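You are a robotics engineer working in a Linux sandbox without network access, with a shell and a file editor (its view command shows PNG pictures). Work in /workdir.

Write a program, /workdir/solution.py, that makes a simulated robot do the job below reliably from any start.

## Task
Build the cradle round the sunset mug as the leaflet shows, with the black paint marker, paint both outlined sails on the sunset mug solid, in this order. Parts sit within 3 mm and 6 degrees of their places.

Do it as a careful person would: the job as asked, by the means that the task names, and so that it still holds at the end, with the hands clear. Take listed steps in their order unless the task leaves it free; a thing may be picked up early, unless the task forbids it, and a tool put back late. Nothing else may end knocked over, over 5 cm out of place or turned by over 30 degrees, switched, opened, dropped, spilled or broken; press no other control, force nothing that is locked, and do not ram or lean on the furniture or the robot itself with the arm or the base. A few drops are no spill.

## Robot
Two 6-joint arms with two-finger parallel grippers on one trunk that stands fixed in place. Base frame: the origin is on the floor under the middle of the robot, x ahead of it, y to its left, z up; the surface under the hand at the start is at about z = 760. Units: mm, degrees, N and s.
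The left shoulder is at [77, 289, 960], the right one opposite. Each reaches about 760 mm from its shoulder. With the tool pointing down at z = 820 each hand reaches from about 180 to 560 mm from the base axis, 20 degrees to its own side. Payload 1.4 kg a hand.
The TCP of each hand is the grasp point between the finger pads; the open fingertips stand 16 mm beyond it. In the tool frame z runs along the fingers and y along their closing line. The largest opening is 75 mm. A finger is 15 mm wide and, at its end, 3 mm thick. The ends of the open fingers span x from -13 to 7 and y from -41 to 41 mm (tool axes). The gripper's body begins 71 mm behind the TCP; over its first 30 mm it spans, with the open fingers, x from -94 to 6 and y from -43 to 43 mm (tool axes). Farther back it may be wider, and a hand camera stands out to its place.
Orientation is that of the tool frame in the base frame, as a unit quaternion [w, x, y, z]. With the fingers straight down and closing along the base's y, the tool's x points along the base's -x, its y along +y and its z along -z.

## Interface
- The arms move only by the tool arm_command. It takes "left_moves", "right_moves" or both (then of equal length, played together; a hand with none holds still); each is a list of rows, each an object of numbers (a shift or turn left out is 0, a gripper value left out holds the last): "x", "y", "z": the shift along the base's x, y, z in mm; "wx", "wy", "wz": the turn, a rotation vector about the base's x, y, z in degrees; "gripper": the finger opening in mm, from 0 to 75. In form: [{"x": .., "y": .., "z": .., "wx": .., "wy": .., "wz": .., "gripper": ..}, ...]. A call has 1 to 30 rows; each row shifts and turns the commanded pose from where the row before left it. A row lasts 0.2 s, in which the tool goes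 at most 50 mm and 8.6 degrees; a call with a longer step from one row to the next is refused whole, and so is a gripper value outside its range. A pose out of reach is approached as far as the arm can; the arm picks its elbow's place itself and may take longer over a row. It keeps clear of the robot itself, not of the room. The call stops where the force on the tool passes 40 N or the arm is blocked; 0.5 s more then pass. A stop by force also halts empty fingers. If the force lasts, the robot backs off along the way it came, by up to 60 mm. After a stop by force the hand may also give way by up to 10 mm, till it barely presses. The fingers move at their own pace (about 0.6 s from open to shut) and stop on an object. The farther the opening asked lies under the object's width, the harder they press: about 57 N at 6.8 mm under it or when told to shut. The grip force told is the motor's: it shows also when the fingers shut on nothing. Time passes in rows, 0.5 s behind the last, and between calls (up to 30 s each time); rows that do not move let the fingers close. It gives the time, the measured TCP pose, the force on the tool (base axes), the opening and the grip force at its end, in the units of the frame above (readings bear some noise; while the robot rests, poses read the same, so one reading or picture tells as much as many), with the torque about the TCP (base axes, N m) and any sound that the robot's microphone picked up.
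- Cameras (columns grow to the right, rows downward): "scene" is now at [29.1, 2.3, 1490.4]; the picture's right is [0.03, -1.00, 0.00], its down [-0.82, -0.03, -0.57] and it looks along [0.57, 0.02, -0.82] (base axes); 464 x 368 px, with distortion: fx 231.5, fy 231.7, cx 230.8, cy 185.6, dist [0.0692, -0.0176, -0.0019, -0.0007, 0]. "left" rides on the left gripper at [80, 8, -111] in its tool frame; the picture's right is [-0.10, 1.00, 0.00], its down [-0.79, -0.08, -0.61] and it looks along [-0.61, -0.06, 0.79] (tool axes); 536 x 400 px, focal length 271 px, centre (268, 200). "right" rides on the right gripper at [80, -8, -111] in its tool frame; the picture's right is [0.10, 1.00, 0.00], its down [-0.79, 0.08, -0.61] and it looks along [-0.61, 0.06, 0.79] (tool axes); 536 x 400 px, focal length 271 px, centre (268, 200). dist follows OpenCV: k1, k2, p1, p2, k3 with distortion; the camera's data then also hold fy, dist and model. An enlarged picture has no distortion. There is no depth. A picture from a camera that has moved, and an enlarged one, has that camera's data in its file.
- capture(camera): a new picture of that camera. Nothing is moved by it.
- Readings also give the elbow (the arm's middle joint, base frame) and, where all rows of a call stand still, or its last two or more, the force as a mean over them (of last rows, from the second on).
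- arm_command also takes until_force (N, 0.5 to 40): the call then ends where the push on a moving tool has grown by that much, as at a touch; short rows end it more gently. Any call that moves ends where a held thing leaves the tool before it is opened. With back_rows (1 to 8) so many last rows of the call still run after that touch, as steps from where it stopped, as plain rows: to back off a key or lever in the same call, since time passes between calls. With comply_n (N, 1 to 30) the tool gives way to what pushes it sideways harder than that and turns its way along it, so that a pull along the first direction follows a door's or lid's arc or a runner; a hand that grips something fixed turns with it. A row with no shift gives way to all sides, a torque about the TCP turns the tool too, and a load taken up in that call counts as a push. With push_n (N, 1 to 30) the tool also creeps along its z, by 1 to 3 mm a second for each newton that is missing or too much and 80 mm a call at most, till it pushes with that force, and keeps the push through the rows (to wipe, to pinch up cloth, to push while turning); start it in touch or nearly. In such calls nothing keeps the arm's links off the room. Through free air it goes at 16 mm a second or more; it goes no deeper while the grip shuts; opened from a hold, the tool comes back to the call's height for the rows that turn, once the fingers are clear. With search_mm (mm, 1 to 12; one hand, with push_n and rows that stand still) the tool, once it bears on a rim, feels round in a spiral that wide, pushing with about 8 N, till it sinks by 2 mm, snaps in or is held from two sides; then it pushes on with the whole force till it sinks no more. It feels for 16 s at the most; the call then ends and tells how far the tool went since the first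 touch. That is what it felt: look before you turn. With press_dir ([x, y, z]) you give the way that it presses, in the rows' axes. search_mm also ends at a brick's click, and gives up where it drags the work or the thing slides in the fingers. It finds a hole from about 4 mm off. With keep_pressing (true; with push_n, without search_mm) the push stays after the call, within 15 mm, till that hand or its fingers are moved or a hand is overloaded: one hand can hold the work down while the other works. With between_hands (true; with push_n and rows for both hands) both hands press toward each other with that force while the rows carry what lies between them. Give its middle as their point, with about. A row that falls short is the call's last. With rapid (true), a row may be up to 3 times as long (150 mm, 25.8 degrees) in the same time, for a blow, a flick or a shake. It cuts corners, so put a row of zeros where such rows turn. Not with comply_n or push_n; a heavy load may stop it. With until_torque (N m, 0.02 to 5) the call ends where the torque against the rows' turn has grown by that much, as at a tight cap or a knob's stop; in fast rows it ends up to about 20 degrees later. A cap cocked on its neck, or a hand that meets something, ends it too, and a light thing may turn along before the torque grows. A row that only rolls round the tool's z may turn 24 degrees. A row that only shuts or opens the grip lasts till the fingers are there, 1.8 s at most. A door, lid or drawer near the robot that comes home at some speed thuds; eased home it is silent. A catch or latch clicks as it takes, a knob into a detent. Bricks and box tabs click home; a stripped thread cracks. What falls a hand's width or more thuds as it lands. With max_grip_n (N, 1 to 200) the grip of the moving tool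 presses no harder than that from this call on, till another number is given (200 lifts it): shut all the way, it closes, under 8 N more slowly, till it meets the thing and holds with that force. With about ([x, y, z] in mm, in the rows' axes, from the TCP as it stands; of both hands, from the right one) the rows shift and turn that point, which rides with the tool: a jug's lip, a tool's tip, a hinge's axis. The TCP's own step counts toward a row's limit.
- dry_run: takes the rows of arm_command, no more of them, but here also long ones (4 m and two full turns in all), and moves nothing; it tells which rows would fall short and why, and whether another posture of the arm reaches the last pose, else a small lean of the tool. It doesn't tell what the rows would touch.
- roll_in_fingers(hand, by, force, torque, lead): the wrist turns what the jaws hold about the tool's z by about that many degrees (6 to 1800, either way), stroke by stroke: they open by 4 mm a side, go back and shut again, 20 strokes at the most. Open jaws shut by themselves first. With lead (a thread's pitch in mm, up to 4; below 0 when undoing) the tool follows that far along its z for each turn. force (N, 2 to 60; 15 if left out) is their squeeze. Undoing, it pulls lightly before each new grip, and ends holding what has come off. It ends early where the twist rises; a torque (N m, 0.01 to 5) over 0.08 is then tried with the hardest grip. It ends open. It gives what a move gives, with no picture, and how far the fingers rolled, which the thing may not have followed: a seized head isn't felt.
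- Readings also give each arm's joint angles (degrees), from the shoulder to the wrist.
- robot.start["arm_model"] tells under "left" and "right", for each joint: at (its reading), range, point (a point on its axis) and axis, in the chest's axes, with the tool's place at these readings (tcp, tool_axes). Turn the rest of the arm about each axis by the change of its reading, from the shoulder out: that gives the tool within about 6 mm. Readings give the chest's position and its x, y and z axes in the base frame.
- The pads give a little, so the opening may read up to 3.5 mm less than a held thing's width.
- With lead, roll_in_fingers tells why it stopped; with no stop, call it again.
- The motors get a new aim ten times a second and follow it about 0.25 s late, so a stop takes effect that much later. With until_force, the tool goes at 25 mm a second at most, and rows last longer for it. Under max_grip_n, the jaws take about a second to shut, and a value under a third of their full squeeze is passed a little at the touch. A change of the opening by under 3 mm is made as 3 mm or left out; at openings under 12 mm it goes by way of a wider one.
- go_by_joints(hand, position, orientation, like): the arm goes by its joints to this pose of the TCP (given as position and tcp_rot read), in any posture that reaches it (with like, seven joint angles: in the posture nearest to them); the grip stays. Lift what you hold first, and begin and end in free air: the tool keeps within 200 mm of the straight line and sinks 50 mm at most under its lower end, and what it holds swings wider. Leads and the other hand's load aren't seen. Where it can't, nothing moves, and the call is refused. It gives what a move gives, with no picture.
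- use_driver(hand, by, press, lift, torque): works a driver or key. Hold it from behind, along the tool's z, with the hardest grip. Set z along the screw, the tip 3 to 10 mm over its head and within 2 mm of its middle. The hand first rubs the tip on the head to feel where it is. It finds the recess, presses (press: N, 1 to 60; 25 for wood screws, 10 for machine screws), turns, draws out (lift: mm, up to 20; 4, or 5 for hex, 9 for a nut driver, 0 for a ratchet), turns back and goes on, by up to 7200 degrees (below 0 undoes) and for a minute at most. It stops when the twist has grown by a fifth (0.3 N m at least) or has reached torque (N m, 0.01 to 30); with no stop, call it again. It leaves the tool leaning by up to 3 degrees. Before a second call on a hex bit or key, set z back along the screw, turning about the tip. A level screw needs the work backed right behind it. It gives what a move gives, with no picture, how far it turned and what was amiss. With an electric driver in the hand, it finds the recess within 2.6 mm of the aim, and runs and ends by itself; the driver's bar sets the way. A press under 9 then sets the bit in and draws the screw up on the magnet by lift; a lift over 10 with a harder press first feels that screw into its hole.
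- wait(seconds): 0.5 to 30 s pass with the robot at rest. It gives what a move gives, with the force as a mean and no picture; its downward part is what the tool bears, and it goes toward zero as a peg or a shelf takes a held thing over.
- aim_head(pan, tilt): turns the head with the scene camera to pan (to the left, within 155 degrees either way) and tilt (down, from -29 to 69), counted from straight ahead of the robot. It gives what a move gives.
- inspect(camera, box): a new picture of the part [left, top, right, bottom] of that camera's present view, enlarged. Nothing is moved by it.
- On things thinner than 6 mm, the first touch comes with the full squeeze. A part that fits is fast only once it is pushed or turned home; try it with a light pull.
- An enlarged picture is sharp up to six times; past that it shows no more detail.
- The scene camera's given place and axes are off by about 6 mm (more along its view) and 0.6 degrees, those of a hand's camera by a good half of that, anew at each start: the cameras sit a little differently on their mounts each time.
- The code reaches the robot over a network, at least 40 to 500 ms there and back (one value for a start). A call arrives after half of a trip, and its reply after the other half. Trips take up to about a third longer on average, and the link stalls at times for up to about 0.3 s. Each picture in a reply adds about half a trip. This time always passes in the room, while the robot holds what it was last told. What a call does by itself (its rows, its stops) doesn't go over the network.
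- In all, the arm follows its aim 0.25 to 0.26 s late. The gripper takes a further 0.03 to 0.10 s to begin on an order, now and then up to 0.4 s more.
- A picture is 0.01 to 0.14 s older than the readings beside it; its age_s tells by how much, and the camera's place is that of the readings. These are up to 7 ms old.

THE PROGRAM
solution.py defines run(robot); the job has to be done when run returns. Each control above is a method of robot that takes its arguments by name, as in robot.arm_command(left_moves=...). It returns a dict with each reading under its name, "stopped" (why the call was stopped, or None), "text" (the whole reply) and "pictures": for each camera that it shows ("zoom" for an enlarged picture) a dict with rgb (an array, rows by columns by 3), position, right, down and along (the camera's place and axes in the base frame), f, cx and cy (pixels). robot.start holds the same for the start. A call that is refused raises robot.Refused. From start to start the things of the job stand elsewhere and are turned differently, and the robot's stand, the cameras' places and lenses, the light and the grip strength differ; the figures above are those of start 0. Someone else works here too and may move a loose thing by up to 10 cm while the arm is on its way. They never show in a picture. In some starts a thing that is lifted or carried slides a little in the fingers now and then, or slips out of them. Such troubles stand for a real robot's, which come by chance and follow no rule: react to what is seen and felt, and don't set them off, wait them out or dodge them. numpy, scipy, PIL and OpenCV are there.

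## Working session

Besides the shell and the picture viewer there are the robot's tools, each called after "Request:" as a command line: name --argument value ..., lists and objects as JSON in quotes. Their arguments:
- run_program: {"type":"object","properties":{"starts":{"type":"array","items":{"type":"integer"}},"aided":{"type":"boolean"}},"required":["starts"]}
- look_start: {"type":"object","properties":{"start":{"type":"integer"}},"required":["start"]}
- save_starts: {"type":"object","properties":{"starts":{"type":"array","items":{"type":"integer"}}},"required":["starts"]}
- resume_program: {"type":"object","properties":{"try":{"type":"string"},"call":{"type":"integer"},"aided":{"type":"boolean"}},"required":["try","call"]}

Start 0 reads:
clock: 0.0
left_position: [316.1, 102.0, 983.0]
left_tcp_rot: [-0.004, 0.002, 1.0, -0.003]
left_wrist_force: [0.2, -0.6, -0.1]
left_wrist_torque: [-0.05, -0.01, -0.04]
left_gripper_width: 75.0
left_grip_force: 0.0
left_joint angles: [33.2, 19.5, 0.0, 81.0, 79.6, 89.6, 33.0]
left_elbow: [151.1, 241.0, 1209.0]
right_position: [302.1, -138.5, 982.0]
right_tcp_rot: [-0.002, -0.003, 1.0, 0.003]
right_wrist_force: [-0.1, -0.4, 0.0]
right_wrist_torque: [0.01, 0.02, 0.05]
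right_gripper_width: 75.0
right_grip_force: 0.1
right_joint angles: [29.2, 12.3, 0.0, 90.5, 77.2, 89.5, 29.0]
right_elbow: [127.2, -263.1, 1218.0]
chest position: [-0.1, 0.1, 959.8]
chest axes: [[1.0, -0.0002, 0.0], [0.0002, 1.0, 0.0], [0.0, 0.0, 1.0]]
head pan, tilt: [1.8, 55.3]
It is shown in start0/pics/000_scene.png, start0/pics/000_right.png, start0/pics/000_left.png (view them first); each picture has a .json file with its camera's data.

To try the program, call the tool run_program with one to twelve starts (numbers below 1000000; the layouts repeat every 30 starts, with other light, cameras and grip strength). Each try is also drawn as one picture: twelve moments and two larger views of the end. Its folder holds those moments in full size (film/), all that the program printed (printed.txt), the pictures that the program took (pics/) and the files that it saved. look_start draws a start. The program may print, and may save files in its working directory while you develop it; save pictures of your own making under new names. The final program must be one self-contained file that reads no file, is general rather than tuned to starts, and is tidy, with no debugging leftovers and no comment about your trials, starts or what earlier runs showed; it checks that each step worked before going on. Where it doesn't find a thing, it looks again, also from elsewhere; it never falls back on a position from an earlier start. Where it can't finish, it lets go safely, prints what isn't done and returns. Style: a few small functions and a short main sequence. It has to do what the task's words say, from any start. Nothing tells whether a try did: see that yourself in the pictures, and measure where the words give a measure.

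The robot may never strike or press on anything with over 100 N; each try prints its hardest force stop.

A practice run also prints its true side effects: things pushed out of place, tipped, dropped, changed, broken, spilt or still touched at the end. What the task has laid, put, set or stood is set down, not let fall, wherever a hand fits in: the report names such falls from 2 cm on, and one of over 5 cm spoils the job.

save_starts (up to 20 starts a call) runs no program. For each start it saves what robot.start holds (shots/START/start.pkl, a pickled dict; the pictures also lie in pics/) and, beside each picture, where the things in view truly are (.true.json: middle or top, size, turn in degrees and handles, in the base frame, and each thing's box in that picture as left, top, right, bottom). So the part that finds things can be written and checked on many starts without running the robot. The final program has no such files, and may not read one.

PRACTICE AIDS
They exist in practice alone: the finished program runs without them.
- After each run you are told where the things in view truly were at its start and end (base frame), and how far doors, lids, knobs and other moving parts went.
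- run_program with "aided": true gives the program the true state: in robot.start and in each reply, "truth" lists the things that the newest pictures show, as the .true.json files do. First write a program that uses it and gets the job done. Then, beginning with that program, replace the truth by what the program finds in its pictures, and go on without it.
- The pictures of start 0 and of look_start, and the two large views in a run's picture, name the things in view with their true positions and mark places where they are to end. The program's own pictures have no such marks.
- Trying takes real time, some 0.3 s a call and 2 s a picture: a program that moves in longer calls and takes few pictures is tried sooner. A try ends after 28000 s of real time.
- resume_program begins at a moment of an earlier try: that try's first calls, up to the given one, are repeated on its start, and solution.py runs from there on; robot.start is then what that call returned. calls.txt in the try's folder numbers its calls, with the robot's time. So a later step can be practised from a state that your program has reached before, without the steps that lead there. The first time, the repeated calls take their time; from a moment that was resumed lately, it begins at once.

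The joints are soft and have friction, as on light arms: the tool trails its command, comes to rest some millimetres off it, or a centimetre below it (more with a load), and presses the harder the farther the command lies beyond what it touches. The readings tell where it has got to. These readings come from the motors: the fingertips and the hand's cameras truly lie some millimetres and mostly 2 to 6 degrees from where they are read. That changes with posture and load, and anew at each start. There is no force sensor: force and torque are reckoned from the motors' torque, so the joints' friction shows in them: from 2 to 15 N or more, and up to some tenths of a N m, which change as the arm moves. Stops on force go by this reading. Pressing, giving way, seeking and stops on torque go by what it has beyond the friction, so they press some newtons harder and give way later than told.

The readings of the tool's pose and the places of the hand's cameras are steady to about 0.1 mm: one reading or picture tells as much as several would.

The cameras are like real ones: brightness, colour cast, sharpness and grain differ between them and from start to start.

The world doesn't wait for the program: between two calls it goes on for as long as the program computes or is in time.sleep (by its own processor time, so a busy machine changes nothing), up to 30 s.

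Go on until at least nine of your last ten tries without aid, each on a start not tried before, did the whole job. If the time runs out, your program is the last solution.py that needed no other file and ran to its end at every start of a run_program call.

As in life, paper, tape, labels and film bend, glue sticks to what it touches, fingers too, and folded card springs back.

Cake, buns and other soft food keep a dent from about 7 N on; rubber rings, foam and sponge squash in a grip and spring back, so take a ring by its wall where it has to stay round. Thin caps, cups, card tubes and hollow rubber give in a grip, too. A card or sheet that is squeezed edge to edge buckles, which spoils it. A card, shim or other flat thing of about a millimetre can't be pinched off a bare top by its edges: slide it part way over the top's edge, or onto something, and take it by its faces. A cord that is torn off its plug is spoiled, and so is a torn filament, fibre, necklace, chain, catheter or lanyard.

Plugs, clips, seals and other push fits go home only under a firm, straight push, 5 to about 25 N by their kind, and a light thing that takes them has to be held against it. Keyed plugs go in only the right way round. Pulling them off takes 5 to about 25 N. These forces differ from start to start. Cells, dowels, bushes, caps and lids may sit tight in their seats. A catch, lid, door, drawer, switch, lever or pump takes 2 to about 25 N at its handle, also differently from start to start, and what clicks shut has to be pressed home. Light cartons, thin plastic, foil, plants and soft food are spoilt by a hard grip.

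```bash
cd /workdir; ls -laR . | head -50; cat start0/pics/*.json; nproc; free -g; python3 -c "import cv2, scipy, numpy; print(cv2.__version__, scipy.__version__, numpy.__version__)"
```

```text
.:
total 16
drwxr-xr-x  4 agent agent 4096 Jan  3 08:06 .
drwxr-xr-x 22 root  root  4096 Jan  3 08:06 ..
drwxr-xr-x  2 agent agent 4096 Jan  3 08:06 pics
drwxr-xr-x  3 agent agent 4096 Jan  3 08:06 start0

./pics:
total 8
drwxr-xr-x 2 agent agent 4096 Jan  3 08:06 .
drwxr-xr-x 4 agent agent 4096 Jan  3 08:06 ..

./start0:
total 12
drwxr-xr-x 3 agent agent 4096 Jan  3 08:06 .
drwxr-xr-x 4 agent agent 4096 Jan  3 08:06 ..
drwxr-xr-x 2 agent agent 4096 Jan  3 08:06 pics

./start0/pics:
total 928
drwxr-xr-x 2 agent agent   4096 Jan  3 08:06 .
drwxr-xr-x 3 agent agent   4096 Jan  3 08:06 ..
-rw-r--r-- 1 agent agent    198 Jan  1  1970 000_left.json
-rw-r--r-- 1 agent agent 344346 Jan  1  1970 000_left.png
-rw-r--r-- 1 agent agent    196 Jan  1  1970 000_right.json
-rw-r--r-- 1 agent agent 324278 Jan  1  1970 000_right.png
-rw-r--r-- 1 agent agent    273 Jan  1  1970 000_scene.json
-rw-r--r-- 1 agent agent 252764 Jan  1  1970 000_scene.png
{"position": [235.7, 110.8, 1093.7], "right": [0.1019, 0.9948, -0.0053], "down": [0.7904, -0.0776, 0.6077], "along": [0.6042, -0.0662, -0.7942], "f": 270.6, "cx": 268.0, "cy": 200.0, "age_s": 0.033}{"position": [221.6, -147.6, 1093.5], "right": [-0.1013, 0.9948, 0.0077], "down": [0.7889, 0.0756, 0.6099], "along": [0.6061, 0.0678, -0.7925], "f": 270.6, "cx": 268.0, "cy": 200.0, "age_s": 0.02}{"position": [29.1, 2.3, 1490.4], "right": [0.0305, -0.9995, 0.0], "down": [-0.8221, -0.0251, -0.5687], "along": [0.5685, 0.0173, -0.8225], "f": 231.5, "cx": 230.8, "cy": 185.6, "fy": 231.7, "dist": [0.0692, -0.0176, -0.0019, -0.0007, 0], "model": "radial", "age_s":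 0.033}2
               total        used        free      shared  buff/cache   available
Mem:               3           0           3           0           0           3
Swap:              0           0           0
4.12.0 1.16.1 2.3.5
```

View /workdir/start0/pics/000_scene.png

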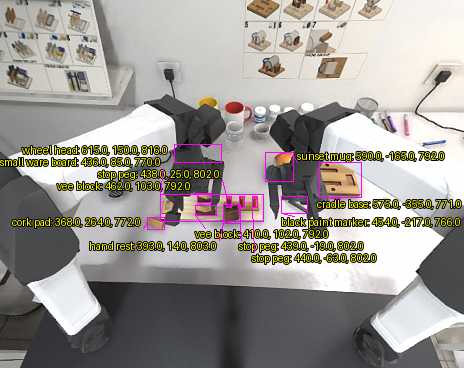

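View /workdir/start0/pics/000_right.png

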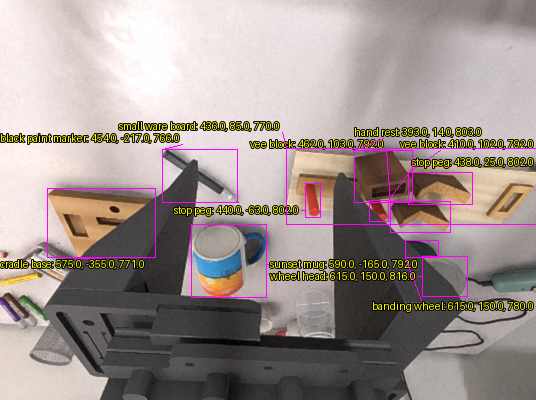

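View /workdir/start0/pics/000_left.png

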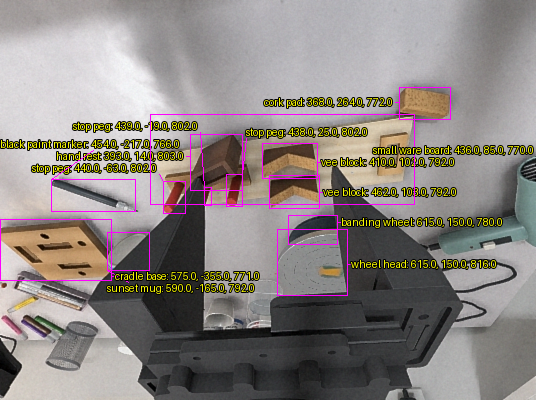

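Request:
save_starts --starts '[0,1,2,3,4,5,6,7,8,9,10,11,12,13,14]'

```text
shots/0: start.pkl, pics/000_scene.true.json, pics/000_right.true.json, pics/000_left.true.json
shots/1: start.pkl, pics/000_scene.true.json, pics/000_right.true.json, pics/000_left.true.json
shots/2: start.pkl, pics/000_scene.true.json, pics/000_right.true.json, pics/000_left.true.json
shots/3: start.pkl, pics/000_scene.true.json, pics/000_right.true.json, pics/000_left.true.json
shots/4: start.pkl, pics/000_scene.true.json, pics/000_right.true.json, pics/000_left.true.json
shots/5: start.pkl, pics/000_scene.true.json, pics/000_right.true.json, pics/000_left.true.json
shots/6: start.pkl, pics/000_scene.true.json, pics/000_right.true.json, pics/000_left.true.json
shots/7: start.pkl, pics/000_scene.true.json, pics/000_right.true.json, pics/000_left.true.json
shots/8: start.pkl, pics/000_scene.true.json, pics/000_right.true.json, pics/000_left.true.json
shots/9: start.pkl, pics/000_scene.true.json, pics/000_right.true.json, pics/000_left.true.json
shots/10: start.pkl, pics/000_scene.true.json, pics/000_right.true.json, pics/000_left.true.json
shots/11: start.pkl, pics/000_scene.true.json, pics/000_right.true.json, pics/000_left.true.json
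shots/12: start.pkl, pics/000_scene.true.json, pics/000_right.true.json, pics/000_left.true.json
shots/13: start.pkl, pics/000_scene.true.json, pics/000_right.true.json, pics/000_left.true.json
shots/14: start.pkl, pics/000_scene.true.json, pics/000_right.true.json, pics/000_left.true.json
```

Request:
look_start --start 1

```text
clock: 0.0
left_position: [277.8, 443.1, 980.4]
left_tcp_rot: [0.001, -0.004, 1.0, 0.008]
left_wrist_force: [0.2, 1.0, -1.3]
left_wrist_torque: [0.04, 0.01, -0.01]
left_gripper_width: 75.0
left_grip_force: 0.0
left_joint angles: [-28.3, 5.2, 0.0, 99.0, 75.3, 90.8, -27.9]
left_elbow: [98.9, 321.1, 1223.0]
right_position: [331.8, -212.0, 981.8]
right_tcp_rot: [0.0, -0.002, 1.0, 0.005]
right_wrist_force: [-0.2, 0.0, -0.3]
right_wrist_torque: [0.01, -0.01, -0.01]
right_gripper_width: 75.0
right_grip_force: 0.1
right_joint angles: [15.3, 12.0, 0.0, 90.8, 77.0, 89.4, 15.1]
right_elbow: [131.9, -279.9, 1218.1]
chest position: [-0.0, -0.0, 960.0]
chest axes: [[1.0, -0.0002, 0.0], [0.0002, 1.0, 0.0], [0.0, 0.0, 1.0]]
head pan, tilt: [-6.7, 46.8]
pictures: runs/002_start1/pics/000_scene.png, runs/002_start1/pics/000_right.png, runs/002_start1/pics/000_left.png
```

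```bash
cd /workdir; cat shots/0/pics/000_scene.true.json | python3 -m json.tool --compact; python3 -c "
import pickle
d=pickle.load(open('shots/0/start.pkl','rb'))
for k,v in d.items():
    if k!='pictures': print(k,':',v)
for k,v in d['pictures'].items():
    print(k,{a:(b if a!='rgb' else b.shape) for a,b in v.items()})
"
```

```text
{"time_s":0.0,"things":[{"name":"vee block","centre":[410.0,102.0,792.0],"size":[66.0,16.0,44.0],"yaw":-88.0,"tilt":0,"foot_top_z":[770.0,814.0],"box":[195,205,216,215]},{"name":"vee block","centre":[462.0,103.0,792.0],"size":[66.0,16.0,44.0],"yaw":-88.0,"tilt":0,"foot_top_z":[770.0,814.0],"box":[197,193,211,202]},{"name":"stop peg","centre":[438.0,25.0,802.0],"size":[14.0,14.0,64.0],"yaw":-88.0,"tilt":0,"foot_top_z":[770.0,834.0],"box":[226,196,231,207]},{"name":"stop peg","centre":[439.0,-19.0,802.0],"size":[14.0,14.0,64.0],"yaw":-88.0,"tilt":0,"foot_top_z":[770.0,834.0],"box":[239,196,244,207]},{"name":"stop peg","centre":[440.0,-63.0,802.0],"size":[14.0,14.0,64.0],"yaw":-88.0,"tilt":0,"foot_top_z":[770.0,834.0],"box":[252,196,257,207]},{"name":"hand rest","centre":[393.0,14.0,803.0],"size":[24.0,50.0,66.0],"yaw":-161.0,"tilt":0,"foot_top_z":[770.0,836.0],"box":[223,204,240,223]},{"name":"cork pad","centre":[368.0,264.0,772.0],"size":[26.0,54.0,22.0],"yaw":-18.0,"tilt":49,"foot_top_z":[755.0,789.0],"box":[147,217,164,229]},{"name":"sunset mug","centre":[590.0,-165.0,792.0],"size":[124.0,82.0,96.0],"yaw":-83.0,"tilt":90,"foot_top_z":[728.0,856.0],"box":[265,152,293,181]},{"name":"black paint marker","centre":[454.0,-217.0,766.0],"size":[13.0,12.0,124.0],"yaw":144.0,"tilt":90,"foot_top_z":[760.0,772.0],"box":[281,196,307,213]},{"name":"small ware board","centre":[436.0,85.0,770.0],"size":[350.0,100.0,20.0],"yaw":-88.0,"tilt":0,"foot_top_z":[760.0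,780.0],"box":[160,194,263,221]},{"name":"wheel head","centre":[615.0,150.0,816.0],"moves":"turns","axis":[0.0,0.0,1.0],"pivot":[615.0,150.0,816.0],"now":-0.0,"shut_open":[0.0,360.0],"box":[174,144,221,162]},{"name":"banding wheel","centre":[615.0,150.0,780.0],"size":[140.0,140.0,40.0],"yaw":-90.0,"tilt":0,"foot_top_z":[760.0,800.0]},{"name":"cradle base","centre":[575.0,-355.0,771.0],"size":[170.0,146.0,22.0],"yaw":-90.0,"tilt":0,"foot_top_z":[760.0,782.0],"box":[319,162,361,197]}]}
stopped : None
text : clock: 0.0
left_position: [316.1, 102.0, 983.0]
left_tcp_rot: [-0.004, 0.002, 1.0, -0.003]
left_wrist_force: [0.2, -0.6, -0.1]
left_wrist_torque: [-0.05, -0.01, -0.04]
left_gripper_width: 75.0
left_grip_force: 0.0
left_joint angles: [33.2, 19.5, 0.0, 81.0, 79.6, 89.6, 33.0]
left_elbow: [151.1, 241.0, 1209.0]
right_position: [302.1, -138.5, 982.0]
right_tcp_rot: [-0.002, -0.003, 1.0, 0.003]
right_wrist_force: [-0.1, -0.4, 0.0]
right_wrist_torque: [0.01, 0.02, 0.05]
right_gripper_width: 75.0
right_grip_force: 0.1
right_joint angles: [29.2, 12.3, 0.0, 90.5, 77.2, 89.5, 29.0]
right_elbow: [127.2, -263.1, 1218.0]
chest position: [-0.1, 0.1, 959.8]
chest axes: [[1.0, -0.0002, 0.0], [0.0002, 1.0, 0.0], [0.0, 0.0, 1.0]]
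head pan, tilt: [1.8, 55.3]
clock : 0.0
left_position : [316.1, 102.0, 983.0]
left_tcp_rot : [-0.004, 0.002, 1.0, -0.003]
left_wrist_force : [0.2, -0.6, -0.1]
left_wrist_torque : [-0.05, -0.01, -0.04]
left_gripper_width : 75.0
left_grip_force : 0.0
left_joint angles : [33.2, 19.5, 0.0, 81.0, 79.6, 89.6, 33.0]
left_elbow : [151.1, 241.0, 1209.0]
right_position : [302.1, -138.5, 982.0]
right_tcp_rot : [-0.002, -0.003, 1.0, 0.003]
right_wrist_force : [-0.1, -0.4, 0.0]
right_wrist_torque : [0.01, 0.02, 0.05]
right_gripper_width : 75.0
right_grip_force : 0.1
right_joint angles : [29.2, 12.3, 0.0, 90.5, 77.2, 89.5, 29.0]
right_elbow : [127.2, -263.1, 1218.0]
chest position : [-0.1, 0.1, 959.8]
chest axes : [[1.0, -0.0002, 0.0], [0.0002, 1.0, 0.0], [0.0, 0.0, 1.0]]
head pan, tilt : [1.8, 55.3]
arm_model : {'left': {'at': [33.23, 19.54, 0.0, 80.99, 79.62, 89.56, 33.05], 'range': [[-148.0, 173.0], [-88.0, 118.0], [0.0, 0.0], [2.0, 175.0], [-88.0, 88.0], [2.0, 178.0], [-118.0, 118.0]], 'point': [[60.0, 300.0, -40.9], [76.7, 289.0, 0.0], [76.7, 289.0, 0.0], [150.6, 240.6, 248.8], [361.3, 102.6, 263.0], [394.1, 81.1, 188.9], [360.9, 102.6, 153.7]], 'axis': [[0.0, 0.0, -1.0], [0.5479, 0.8365, 0.0], [0.0, 0.0, 0.0], [0.5479, 0.8365, 0.0], [0.5479, 0.8365, 0.0], [0.8365, -0.5479, -0.0027], [0.0064, 0.0049, 1.0]], 'slides': [False, False, False, False, False, False, False], 'tcp': [316.0, 102.1, 23.0], 'tool_axes': [[-1.0, 0.0031, 0.0064], [0.0031, 1.0, -0.0049], [-0.0064, -0.0049, -1.0]]}, 'right': {'at': [29.24, 12.34, 0.0, 90.45, 77.22, 89.54, 28.96], 'range': [[-148.0, 173.0], [-88.0, 118.0], [0.0, 0.0], [2.0, 175.0], [-88.0, 88.0], [2.0, 178.0], [-118.0, 118.0]], 'point': [[60.0, -300.0, -40.9], [77.4, -290.2, 0.0], [77.4, -290.2, 0.0], [126.7, -262.6, 257.9], [346.7, -139.4, 262.2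], [381.2, -120.2, 188.2], [346.6, -139.2, 152.9]], 'axis': [[0.0, 0.0, 1.0], [-0.4885, 0.8726, 0.0], [0.0, 0.0, 0.0], [-0.4885, 0.8726, 0.0], [-0.4885, 0.8726, 0.0], [-0.8726, -0.4885, 0.0002], [-0.004, 0.0069, -1.0]], 'slides': [False, False, False, False, False, False, False], 'tcp': [302.1, -138.5, 22.0], 'tool_axes': [[-1.0, -0.005, 0.004], [-0.0049, 1.0, 0.0069], [-0.004, 0.0069, -1.0]]}}
scene {'position': array([  29.1,    2.3, 1490.4]), 'right': array([ 0.0305, -0.9995,  0.    ]), 'down': array([-0.8221, -0.0251, -0.5687]), 'along': array([ 0.5685,  0.0173, -0.8225]), 'f': 231.5, 'cx': 230.8, 'cy': 185.6, 'fy': 231.7, 'dist': array([ 0.0692, -0.0176, -0.0019, -0.0007,  0.    ]), 'model': 'radial', 'age_s': 0.033, 'rgb': (368, 464, 3)}
right {'position': array([ 221.6, -147.6, 1093.5]), 'right': array([-0.1013,  0.9948,  0.0077]), 'down': array([0.7889, 0.0756, 0.6099]), 'along': array([ 0.6061,  0.0678, -0.7925]), 'f': 270.6, 'cx': 268.0, 'cy': 200.0, 'age_s': 0.02, 'rgb': (400, 536, 3)}
left {'position': array([ 235.7,  110.8, 1093.7]), 'right': array([ 0.1019,  0.9948, -0.0053]), 'down': array([ 0.7904, -0.0776,  0.6077]), 'along': array([ 0.6042, -0.0662, -0.7942]), 'f': 270.6, 'cx': 268.0, 'cy': 200.0, 'age_s': 0.033, 'rgb': (400, 536, 3)}
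```

View /workdir/runs/002_start1/pics/000_scene.png

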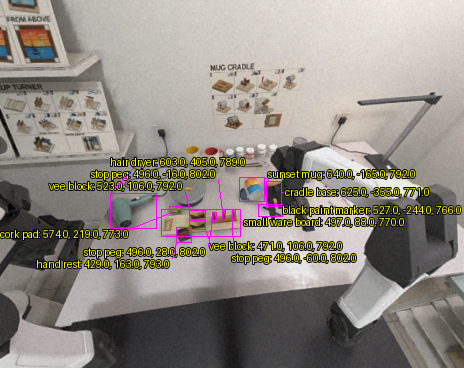

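Request:
save_starts --starts '[15,16,17,18,19,20,21,22,23,24,25,26,27,28,29]'

```text
shots/15: start.pkl, pics/000_scene.true.json, pics/000_right.true.json, pics/000_left.true.json
shots/16: start.pkl, pics/000_scene.true.json, pics/000_right.true.json, pics/000_left.true.json
shots/17: start.pkl, pics/000_scene.true.json, pics/000_right.true.json, pics/000_left.true.json
shots/18: start.pkl, pics/000_scene.true.json, pics/000_right.true.json, pics/000_left.true.json
shots/19: start.pkl, pics/000_scene.true.json, pics/000_right.true.json, pics/000_left.true.json
shots/20: start.pkl, pics/000_scene.true.json, pics/000_right.true.json, pics/000_left.true.json
shots/21: start.pkl, pics/000_scene.true.json, pics/000_right.true.json, pics/000_left.true.json
shots/22: start.pkl, pics/000_scene.true.json, pics/000_right.true.json, pics/000_left.true.json
shots/23: start.pkl, pics/000_scene.true.json, pics/000_right.true.json, pics/000_left.true.json
shots/24: start.pkl, pics/000_scene.true.json, pics/000_right.true.json, pics/000_left.true.json
shots/25: start.pkl, pics/000_scene.true.json, pics/000_right.true.json, pics/000_left.true.json
shots/26: start.pkl, pics/000_scene.true.json, pics/000_right.true.json, pics/000_left.true.json
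shots/27: start.pkl, pics/000_scene.true.json, pics/000_right.true.json, pics/000_left.true.json
shots/28: start.pkl, pics/000_scene.true.json, pics/000_right.true.json, pics/000_left.true.json
shots/29: start.pkl, pics/000_scene.true.json, pics/000_right.true.json, pics/000_left.true.json
```

```bash
cd /workdir; cat > solution.py <<'EOF'
def run(robot):
    r=robot.aim_head(pan=-10, tilt=25)
    r=robot.capture(camera='scene')
    for box in ([180,130,300,230],[190,140,245,185],[235,140,290,185],[190,175,245,220],[235,175,290,220]):
        r=robot.inspect(camera='scene', box=box)
        print(r['text'])
    print({k:(v if k!='rgb' else v.shape) for k,v in r['pictures']['zoom'].items()})
    print(r.get('truth'))
    r=robot.aim_head(pan=25, tilt=20)
    r=robot.capture(camera='scene')
EOF
python3 - <<'EOF'
import json,glob
for s in range(30):
    th={}
    for c in ('scene','left','right'):
        for t in json.load(open(f'/workdir/shots/{s}/pics/000_{c}.true.json'))['things']:
            th[(t['name'],tuple(t['centre']))]=t
    print('---',s)
    for k,t in sorted(th.items()):
        print('  ',t['name'],[int(x) for x in t['centre']],t.get('size') if s<3 else '',t.get('yaw'),t.get('tilt'))
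    if s>5: break
EOF
```

```text
--- 0
   banding wheel [615, 150, 780] [140.0, 140.0, 40.0] -90.0 0
   black paint marker [454, -217, 766] [13.0, 12.0, 124.0] 144.0 90
   cork pad [368, 264, 772] [26.0, 54.0, 22.0] -18.0 49
   cradle base [575, -355, 771] [170.0, 146.0, 22.0] -90.0 0
   hand rest [393, 14, 803] [24.0, 50.0, 66.0] -161.0 0
   small ware board [436, 85, 770] [350.0, 100.0, 20.0] -88.0 0
   stop peg [438, 25, 802] [14.0, 14.0, 64.0] -88.0 0
   stop peg [439, -19, 802] [14.0, 14.0, 64.0] -88.0 0
   stop peg [440, -63, 802] [14.0, 14.0, 64.0] -88.0 0
   sunset mug [590, -165, 792] [124.0, 82.0, 96.0] -83.0 90
   vee block [410, 102, 792] [66.0, 16.0, 44.0] -88.0 0
   vee block [462, 103, 792] [66.0, 16.0, 44.0] -88.0 0
   wheel head [615, 150, 816] None None None
--- 1
   black paint marker [527, -244, 766] [13.0, 12.0, 124.0] 139.0 90
   cork pad [574, 219, 773] [26.0, 54.0, 22.0] -15.0 90
   cradle base [625, -355, 771] [170.0, 146.0, 22.0] -90.0 0
   hair dryer [603, 405, 789] [150.0, 181.0, 72.0] -152.0 8
   hair dryer switch [648, 396, 805] None None None
   hand rest [429, 163, 793] [24.0, 50.0, 66.0] 14.0 0
   small ware board [497, 88, 770] [350.0, 100.0, 20.0] -91.0 0
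   stop peg [496, -60, 802] [14.0, 14.0, 64.0] -91.0 0
   stop peg [496, -16, 802] [14.0, 14.0, 64.0] -91.0 0
   stop peg [496, 28, 802] [14.0, 14.0, 64.0] -91.0 0
   sunset mug [640, -165, 792] [124.0, 82.0, 96.0] -83.0 90
   vee block [471, 106, 792] [66.0, 16.0, 44.0] -91.0 0
   vee block [523, 106, 792] [66.0, 16.0, 44.0] -91.0 0
--- 2
   black paint marker [504, -156, 766] [13.0, 12.0, 124.0] 165.0 90
   cork pad [568, 87, 773] [26.0, 54.0, 22.0] -28.0 90
   cradle base [625, -255, 771] [170.0, 146.0, 22.0] -90.0 0
   hair dryer [603, 505, 789] [150.0, 181.0, 72.0] -152.0 8
   hand rest [496, 267, 803] [24.0, 50.0, 66.0] -92.0 0
   small ware board [493, 172, 770] [350.0, 100.0, 20.0] -92.0 0
   stop peg [489, 24, 802] [14.0, 14.0, 64.0] -92.0 0
   stop peg [490, 68, 802] [14.0, 14.0, 64.0] -92.0 0
   stop peg [492, 112, 802] [14.0, 14.0, 64.0] -92.0 0
   sunset mug [640, -65, 792] [124.0, 82.0, 96.0] -83.0 90
   vee block [468, 191, 792] [66.0, 16.0, 44.0] -92.0 0
   vee block [520, 189, 792] [66.0, 16.0, 44.0] -92.0 0
--- 3
   banding wheel [615, 250, 780]  -90.0 0
   black paint marker [420, -164, 766]  157.0 90
   cork pad [385, 376, 771]  96.0 0
   cradle base [575, -255, 771]  -90.0 0
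   hair dryer [553, 505, 789]  -152.0 8
   hair dryer switch [598, 496, 805]  None None
   hand rest [518, 319, 796]  158.0 30
   small ware board [445, 170, 770]  -90.0 0
   stop peg [445, 22, 802]  -90.0 0
   stop peg [445, 66, 802]  -90.0 0
   stop peg [445, 110, 802]  -90.0 0
   sunset mug [590, -65, 792]  -83.0 90
   vee block [419, 188, 792]  -90.0 0
   vee block [471, 188, 792]  -90.0 0
   wheel head [615, 250, 816]  None None
--- 4
   banding wheel [665, 250, 780]  -90.0 0
   black paint marker [497, -99, 766]  164.0 90
   cork pad [569, 99, 773]  4.0 90
   cradle base [625, -255, 771]  -90.0 0
   hand rest [428, 378, 793]  -167.0 0
   small ware board [495, 170, 770]  -90.0 0
   stop peg [495, 22, 802]  -90.0 0
   stop peg [495, 66, 802]  -90.0 0
   stop peg [495, 110, 802]  -90.0 0
   sunset mug [640, -65, 792]  -83.0 90
   vee block [469, 188, 792]  -90.0 0
   vee block [521, 188, 792]  -90.0 0
   wheel head [665, 250, 816]  None None
--- 5
   black paint marker [568, -133, 766]  146.0 90
   cork pad [493, 427, 772]  86.0 49
   hand rest [623, 153, 772]  -153.0 90
   small ware board [530, 235, 770]  -95.0 0
   stop peg [517, 87, 802]  -95.0 0
   stop peg [521, 131, 802]  -95.0 0
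   stop peg [524, 175, 802]  -95.0 0
   sunset mug [690, -15, 792]  -83.0 90
   vee block [505, 255, 792]  -95.0 0
   vee block [557, 250, 792]  -95.0 0
--- 6
   black paint marker [416, -216, 766]  153.0 90
   cork pad [389, 289, 773]  100.0 90
   cradle base [575, -355, 771]  -90.0 0
   hair dryer [553, 405, 789]  -152.0 8
   hair dryer switch [598, 396, 805]  None None
   hand rest [427, 182, 803]  -85.0 0
   small ware board [434, 88, 770]  -85.0 0
   stop peg [439, 28, 802]  -85.0 0
   stop peg [443, -16, 802]  -85.0 0
   stop peg [447, -60, 802]  -85.0 0
   sunset mug [590, -165, 792]  -83.0 90
   vee block [407, 104, 792]  -85.0 0
   vee block [459, 108, 792]  -85.0 0
```

Request:
run_program --starts '[1]' --aided true

```text
start 1: the program ran to its end; ended at 4 s after 9 calls; force stops 0; side effects: none; picture: runs/004_start1/film.png
truly, at the start (base frame, mm): vee block middle [471.0, 106.0, 792.0], turned -91.0 degrees; vee block middle [523.0, 106.0, 792.0], turned -91.0 degrees; stop peg middle [496.0, 28.0, 802.0], turned -91.0 degrees; stop peg middle [496.0, -16.0, 802.0], turned -91.0 degrees; stop peg middle [496.0, -60.0, 802.0], turned -91.0 degrees; hand rest middle [429.0, 163.0, 793.0], turned 14.0 degrees; cork pad middle [574.0, 219.0, 773.0], turned -15.0 degrees; sunset mug middle [640.0, -165.0, 792.0], turned -83.0 degrees; black paint marker middle [527.0, -244.0, 766.0], turned 139.0 degrees; hair dryer middle [603.0, 405.0, 789.0], turned -152.0 degrees; cradle base middle [625.0, -355.0, 771.0], turned -90.0 degrees; small ware board middle [497.0, 88.0, 770.0], turned -91.0 degrees; hair dryer switch middle [648.0, 396.0, 805.0], slid to -0.0 (shut 0.0, open 16.0)
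truly, at the end (base frame, mm): vee block middle [471.0, 106.0, 792.0], turned -91.0 degrees; vee block middle [523.0, 106.0, 792.0], turned -91.0 degrees; stop peg middle [496.0, 28.0, 802.0], turned -91.0 degrees; stop peg middle [496.0, -16.0, 802.0], turned -91.0 degrees; stop peg middle [496.0, -60.0, 802.0], turned -91.0 degrees; hand rest middle [429.0, 163.0, 793.0], turned 14.0 degrees; cork pad middle [574.0, 219.0, 773.0], turned -15.0 degrees; sunset mug middle [640.0, -165.0, 792.0], turned -83.0 degrees; black paint marker middle [527.0, -244.0, 766.0], turned 139.0 degrees; hair dryer middle [603.0, 405.0, 789.0], turned -152.0 degrees; cradle base middle [625.0, -355.0, 771.0], turned -90.0 degrees; small ware board middle [497.0, 88.0, 770.0], turned -91.0 degrees; hair dryer switch middle [648.0, 396.0, 805.0], slid to -0.0 (shut 0.0, open 16.0)
truly, parts that move: hair dryer switch slides from 0 (shut) to 16 (open) mm: -0 at the start, -0 to -0 on the way, -0 at the end
3.76 times; it has an f, cx and cy of its own
8.36 times; it has an f, cx and cy of its own
8.35 times; it has an f, cx and cy of its own
8.32 times; it has an f, cx and cy of its own
8.32 times; it has an f, cx and cy of its own
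{'position': array([  49.9,  -17. , 1537.1]), 'right': array([-0.1746, -0.9846,  0.    ]), 'down': array([-0.4159,  0.0738, -0.9064]), 'along': array([ 0.8925, -0.1583, -0.4224]), 'f': 1484.6, 'cx': -30.4, 'cy': 88.1, 'age_s': 0.026, 'rgb': (374, 464, 3)}
[{'name': 'vee block', 'centre': [471.0, 106.0, 792.0], 'size': [66.0, 16.0, 44.0], 'yaw': -91.0, 'tilt': 0, 'foot_top_z': [770.0, 814.0]}, {'name': 'vee block', 'centre': [523.0, 106.0, 792.0], 'size': [66.0, 16.0, 44.0], 'yaw': -91.0, 'tilt': 0, 'foot_top_z': [770.0, 814.0]}, {'name': 'stop peg', 'centre': [496.0, 28.0, 802.0], 'size': [14.0, 14.0, 64.0], 'yaw': -91.0, 'tilt': 0, 'foot_top_z': [770.0, 834.0]}, {'name': 'stop peg', 'centre': [496.0, -16.0, 802.0], 'size': [14.0, 14.0, 64.0], 'yaw': -91.0, 'tilt': 0, 'foot_top_z': [770.0, 834.0]}, {'name': 'stop peg', 'centre': [496.0, -60.0, 802.0], 'size': [14.0, 14.0, 64.0], 'yaw': -91.0, 'tilt': 0, 'foot_top_z': [770.0, 834.0]}, {'name': 'hand rest', 'centre': [429.0, 163.0, 793.0], 'size': [24.0, 50.0, 66.0], 'yaw': 14.0, 'tilt': 0, 'foot_top_z': [760.0, 826.0]}, {'name': 'cork pad', 'centre': [574.0, 219.0, 773.0], 'size': [26.0, 54.0, 22.0], 'yaw': -15.0, 'tilt': 90, 'foot_top_z': [760.0, 786.0]}, {'name': 'sunset mug', 'centre': [640.0, -165.0, 792.0], 'size': [124.0, 82.0, 96.0], 'yaw': -83.0, 'tilt': 90, 'foot_top_z': [728.0, 856.0]}, {'name': 'black paint marker', 'centre': [527.0, -244.0, 766.0], 'size': [13.0, 12.0, 124.0], 'yaw': 139.0, 'tilt': 90, 'foot_top_z': [760.0, 772.0]}, {'name': 'hair dryer', 'centre': [603.0, 405.0, 789.0], 'size': [150.0, 181.0, 72.0], 'yaw': -152.0, 'tilt': 8, 'foot_top_z': [740.0, 837.0]}, {'name': 'cradle base', 'centre': [625.0, -355.0, 771.0], 'size': [170.0, 146.0, 22.0], 'yaw': -90.0, 'tilt': 0, 'foot_top_z': [760.0, 782.0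]}, {'name': 'small ware board', 'centre': [497.0, 88.0, 770.0], 'size': [350.0, 100.0, 20.0], 'yaw': -91.0, 'tilt': 0, 'foot_top_z': [760.0, 780.0]}, {'name': 'hair dryer switch', 'centre': [648.0, 396.0, 805.0], 'moves': 'slides', 'axis': [-0.46, 0.87, 0.14], 'now': -0.0, 'shut_open': [0.0, 16.0]}]
```

```bash
cd /workdir; ls -R runs/004_start1; cat runs/004_start1/calls.txt
```

```text
runs/004_start1:
calls.txt
film
film.png
pics
printed.txt
solution.py

runs/004_start1/film:
00_0s.png
01_0s.png
02_1s.png
03_1s.png
04_1s.png
05_1s.png
06_4s.png
07_4s.png
08_4s.png
09_4s.png
10_4s.png
11_4s.png

runs/004_start1/pics:
000_left.json
000_left.png
000_right.json
000_right.png
000_scene.json
000_scene.png
002_scene.json
002_scene.png
003_zoom.json
003_zoom.png
004_zoom.json
004_zoom.png
005_zoom.json
005_zoom.png
006_zoom.json
006_zoom.png
007_zoom.json
007_zoom.png
009_scene.json
009_scene.png
1 1.3 s aim_head
2 1.4 s capture
3 1.6 s inspect
4 1.8 s inspect
5 2.0 s inspect
6 2.1 s inspect
7 2.3 s inspect
8 3.9 s aim_head
9 4.0 s capture
```

View /workdir/runs/004_start1/film.png

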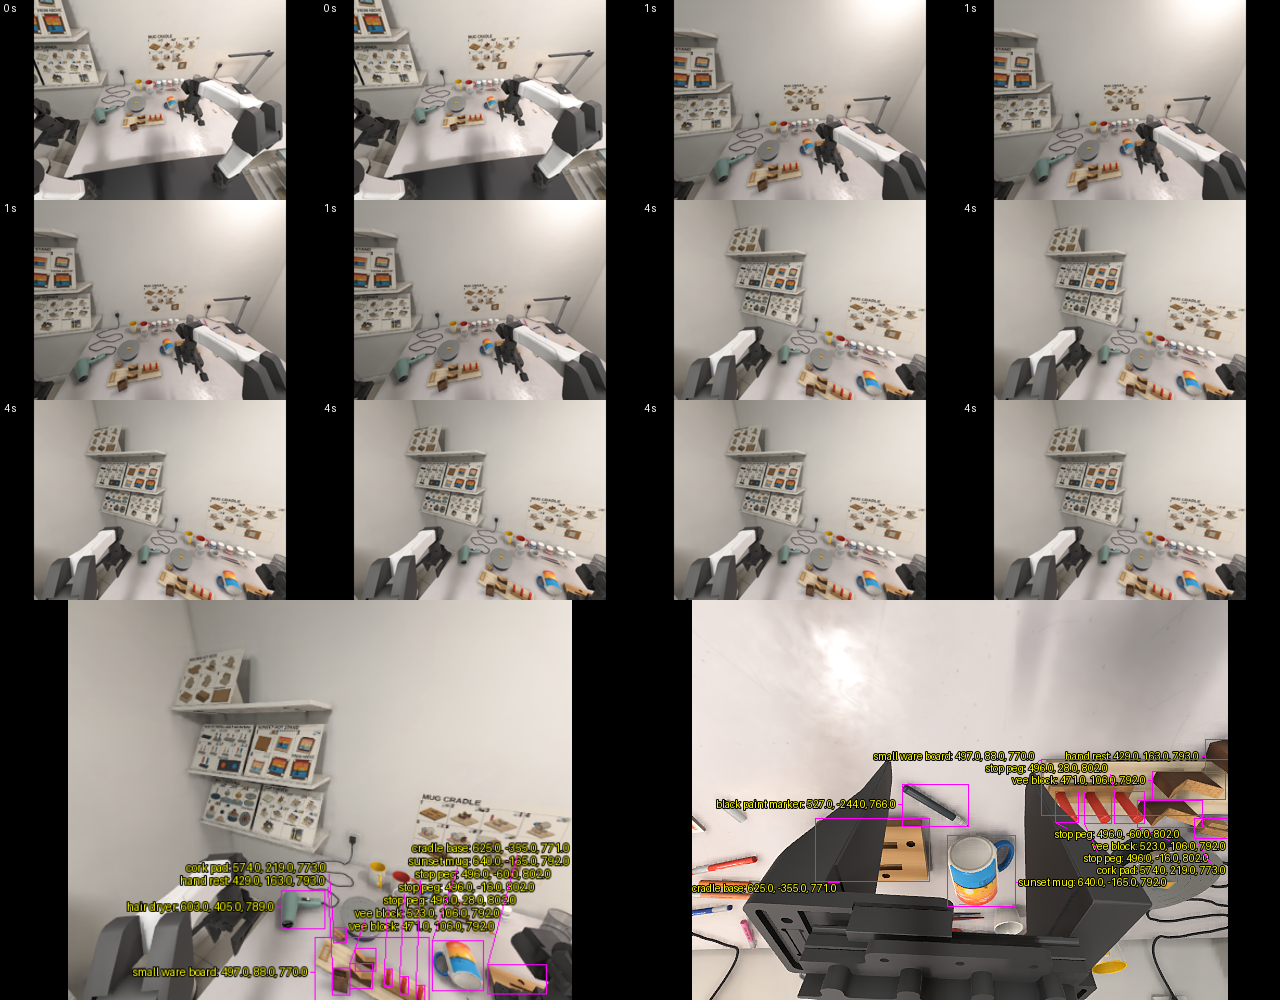

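View /workdir/runs/004_start1/pics/002_scene.png

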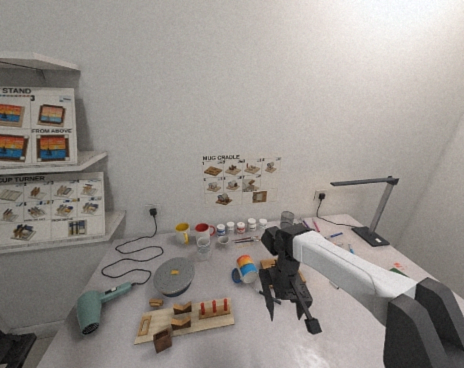

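View /workdir/runs/004_start1/pics/003_zoom.png

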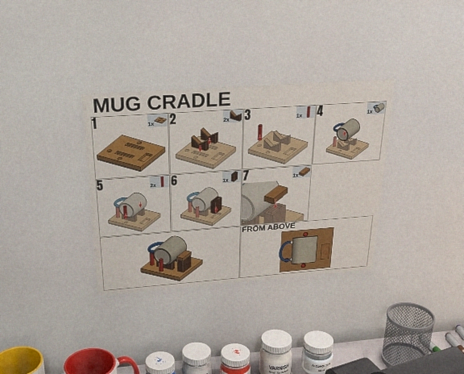

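```bash
cd /workdir; python3 - <<'EOF'
from PIL import Image
ims=[Image.open(f'runs/004_start1/pics/00{i}_zoom.png') for i in (4,5,6,7)]
W=Image.new('RGB',(930,770))
for i,im in enumerate(ims): W.paste(im,((i%2)*465,(i//2)*385))
W=W.resize((1395,1155),Image.LANCZOS)
W.save('pics/leaf.png')
EOF
python3 - <<'EOF'
import json,glob,pickle
for s in range(30):
    th={}
    for c in ('scene','left','right'):
        for t in json.load(open(f'/workdir/shots/{s}/pics/000_{c}.true.json'))['things']:
            th[t['name']]=t
    d=pickle.load(open(f'/workdir/shots/{s}/start.pkl','rb'))
    out=f'{s:2d} '
    for k in ('cradle base','sunset mug','small ware board','black paint marker','hand rest','cork pad'):
        t=th.get(k)
        out+= f"|{k.split()[-1]} "+(str([int(x) for x in t['centre']])+f" {t['yaw']:.0f} {t['tilt']}" if t else '-')
    print(out)
EOF
```

```text
 0 |base [575, -355, 771] -90 0|mug [590, -165, 792] -83 90|board [436, 85, 770] -88 0|marker [454, -217, 766] 144 90|rest [393, 14, 803] -161 0|pad [368, 264, 772] -18 49
 1 |base [625, -355, 771] -90 0|mug [640, -165, 792] -83 90|board [497, 88, 770] -91 0|marker [527, -244, 766] 139 90|rest [429, 163, 793] 14 0|pad [574, 219, 773] -15 90
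 2 |base [625, -255, 771] -90 0|mug [640, -65, 792] -83 90|board [493, 172, 770] -92 0|marker [504, -156, 766] 165 90|rest [496, 267, 803] -92 0|pad [568, 87, 773] -28 90
 3 |base [575, -255, 771] -90 0|mug [590, -65, 792] -83 90|board [445, 170, 770] -90 0|marker [420, -164, 766] 157 90|rest [518, 319, 796] 158 30|pad [385, 376, 771] 96 0
 4 |base [625, -255, 771] -90 0|mug [640, -65, 792] -83 90|board [495, 170, 770] -90 0|marker [497, -99, 766] 164 90|rest [428, 378, 793] -167 0|pad [569, 99, 773] 4 90
 5 |base -|mug [690, -15, 792] -83 90|board [530, 235, 770] -95 0|marker [568, -133, 766] 146 90|rest [623, 153, 772] -153 90|pad [493, 427, 772] 86 49
 6 |base [575, -355, 771] -90 0|mug [590, -165, 792] -83 90|board [434, 88, 770] -85 0|marker [416, -216, 766] 153 90|rest [427, 182, 803] -85 0|pad [389, 289, 773] 100 90
 7 |base -|mug [640, -15, 792] -83 90|board [503, 213, 770] -87 0|marker [476, -72, 766] 151 90|rest [426, 386, 799] -92 18|pad [509, 418, 773] -95 90
 8 |base [575, -305, 771] -90 0|mug [590, -115, 792] -83 90|board [454, 124, 770] -87 0|marker [454, -196, 766] 163 90|rest [457, 228, 803] -2 0|pad [384, 292, 772] -14 7
 9 |base [575, -305, 771] -90 0|mug [590, -115, 792] -83 90|board [452, 142, 770] -89 0|marker [434, -165, 766] 164 90|rest [374, 249, 793] 29 0|pad [449, 295, 781] -89 0
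10 |base [575, -205, 771] -90 0|mug [590, -15, 792] -83 90|board [443, 214, 770] -89 0|marker [444, -94, 766] 160 90|rest [402, 435, 793] -28 0|pad [401, 332, 781] 164 0
11 |base [575, -305, 771] -90 0|mug [590, -115, 792] -83 90|board [448, 117, 770] -86 0|marker [450, -216, 766] 157 90|rest [442, 211, 803] -86 0|pad [403, 340, 771] 163 0
12 |base [625, -255, 771] -90 0|mug [640, -65, 792] -83 90|board [495, 170, 770] -90 0|marker [435, -152, 766] 165 90|rest [539, 57, 803] 18 0|pad [426, 369, 771] -145 0
13 |base [575, -305, 771] -90 0|mug [590, -115, 792] -83 90|board [443, 131, 770] -88 0|marker [446, -178, 766] 156 90|rest [439, 226, 803] -88 0|pad [391, 298, 781] 4 0
14 |base [575, -205, 771] -90 0|mug [590, -15, 792] -83 90|board [436, 211, 770] -89 0|marker [481, -124, 766] 146 90|rest [435, 306, 803] -89 0|pad [378, 407, 771] 108 0
15 |base [575, -255, 771] -90 0|mug [590, -65, 792] -83 90|board [453, 178, 770] -88 0|marker [470, -145, 766] 136 90|rest [450, 273, 803] -88 0|pad [407, 78, 781] -178 0
16 |base [625, -305, 771] -90 0|mug [640, -115, 792] -83 90|board [495, 120, 770] -90 0|marker [532, -157, 766] 159 90|rest [495, 215, 803] -90 0|pad [559, 307, 772] 48 49
17 |base [575, -305, 771] -90 0|mug [590, -115, 792] -83 90|board [456, 119, 770] -90 0|marker [427, -193, 766] 151 90|rest [436, 217, 803] -66 0|pad [382, 325, 771] -71 0
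18 |base [625, -305, 771] -90 0|mug [640, -115, 792] -83 90|board [495, 120, 770] -90 0|marker [503, -224, 766] 157 90|rest [425, 194, 793] -18 0|pad [544, 236, 781] -30 0
19 |base [575, -305, 771] -90 0|mug [590, -115, 792] -83 90|board [439, 111, 770] -94 0|marker [445, -153, 766] 155 90|rest [424, 227, 803] 82 0|pad [381, 279, 776] 96 18
20 |base [625, -405, 771] -90 0|mug [640, -215, 792] -83 90|board [507, 16, 770] -90 0|marker [498, -262, 766] 142 90|rest [507, 111, 803] -90 0|pad [508, 169, 781] -90 0
21 |base [575, -305, 771] -90 0|mug [590, -115, 792] -83 90|board [443, 118, 770] -90 0|marker [471, -187, 766] 146 90|rest [408, 221, 803] -86 0|pad [504, 251, 777] -82 25
22 |base [575, -305, 771] -90 0|mug [590, -115, 792] -83 90|board [445, 118, 770] -90 0|marker [394, -155, 766] 160 90|rest [402, 6, 803] 12 0|pad [407, 322, 772] -15 8
23 |base -|mug [590, -115, 792] -83 90|board [443, 125, 770] -95 0|marker [413, -161, 766] 155 90|rest [533, 18, 772] 0 90|pad [395, 305, 772] -45 7
24 |base [575, -305, 771] -90 0|mug [590, -115, 792] -83 90|board [439, 116, 770] -86 0|marker [392, -154, 766] 157 90|rest [392, 340, 793] -152 0|pad [460, 235, 781] 67 0
25 |base -|mug [590, -215, 792] -83 90|board [437, 18, 770] -87 0|marker [452, -281, 766] 141 90|rest [432, 113, 803] -87 0|pad [396, 249, 771] -166 0
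26 |base [575, -355, 771] -90 0|mug [590, -165, 792] -83 90|board [434, 69, 770] -93 0|marker [451, -253, 766] 149 90|rest [439, 164, 803] -93 0|pad [487, 250, 778] -153 33
27 |base [575, -305, 771] -90 0|mug [590, -115, 792] -83 90|board [436, 127, 770] -95 0|marker [457, -146, 766] 160 90|rest [493, 238, 803] -167 0|pad [400, 327, 772] 22 3
28 |base [575, -305, 771] -90 0|mug [590, -115, 792] -83 90|board [440, 120, 770] -88 0|marker [447, -181, 766] 145 90|rest [389, 350, 793] -171 0|pad [500, 285, 772] 9 49
29 |base [575, -255, 771] -90 0|mug [590, -65, 792] -83 90|board [437, 190, 770] -92 0|marker [456, -162, 766] 137 90|rest [440, 285, 803] -92 0|pad [514, 104, 773] 174 90
```

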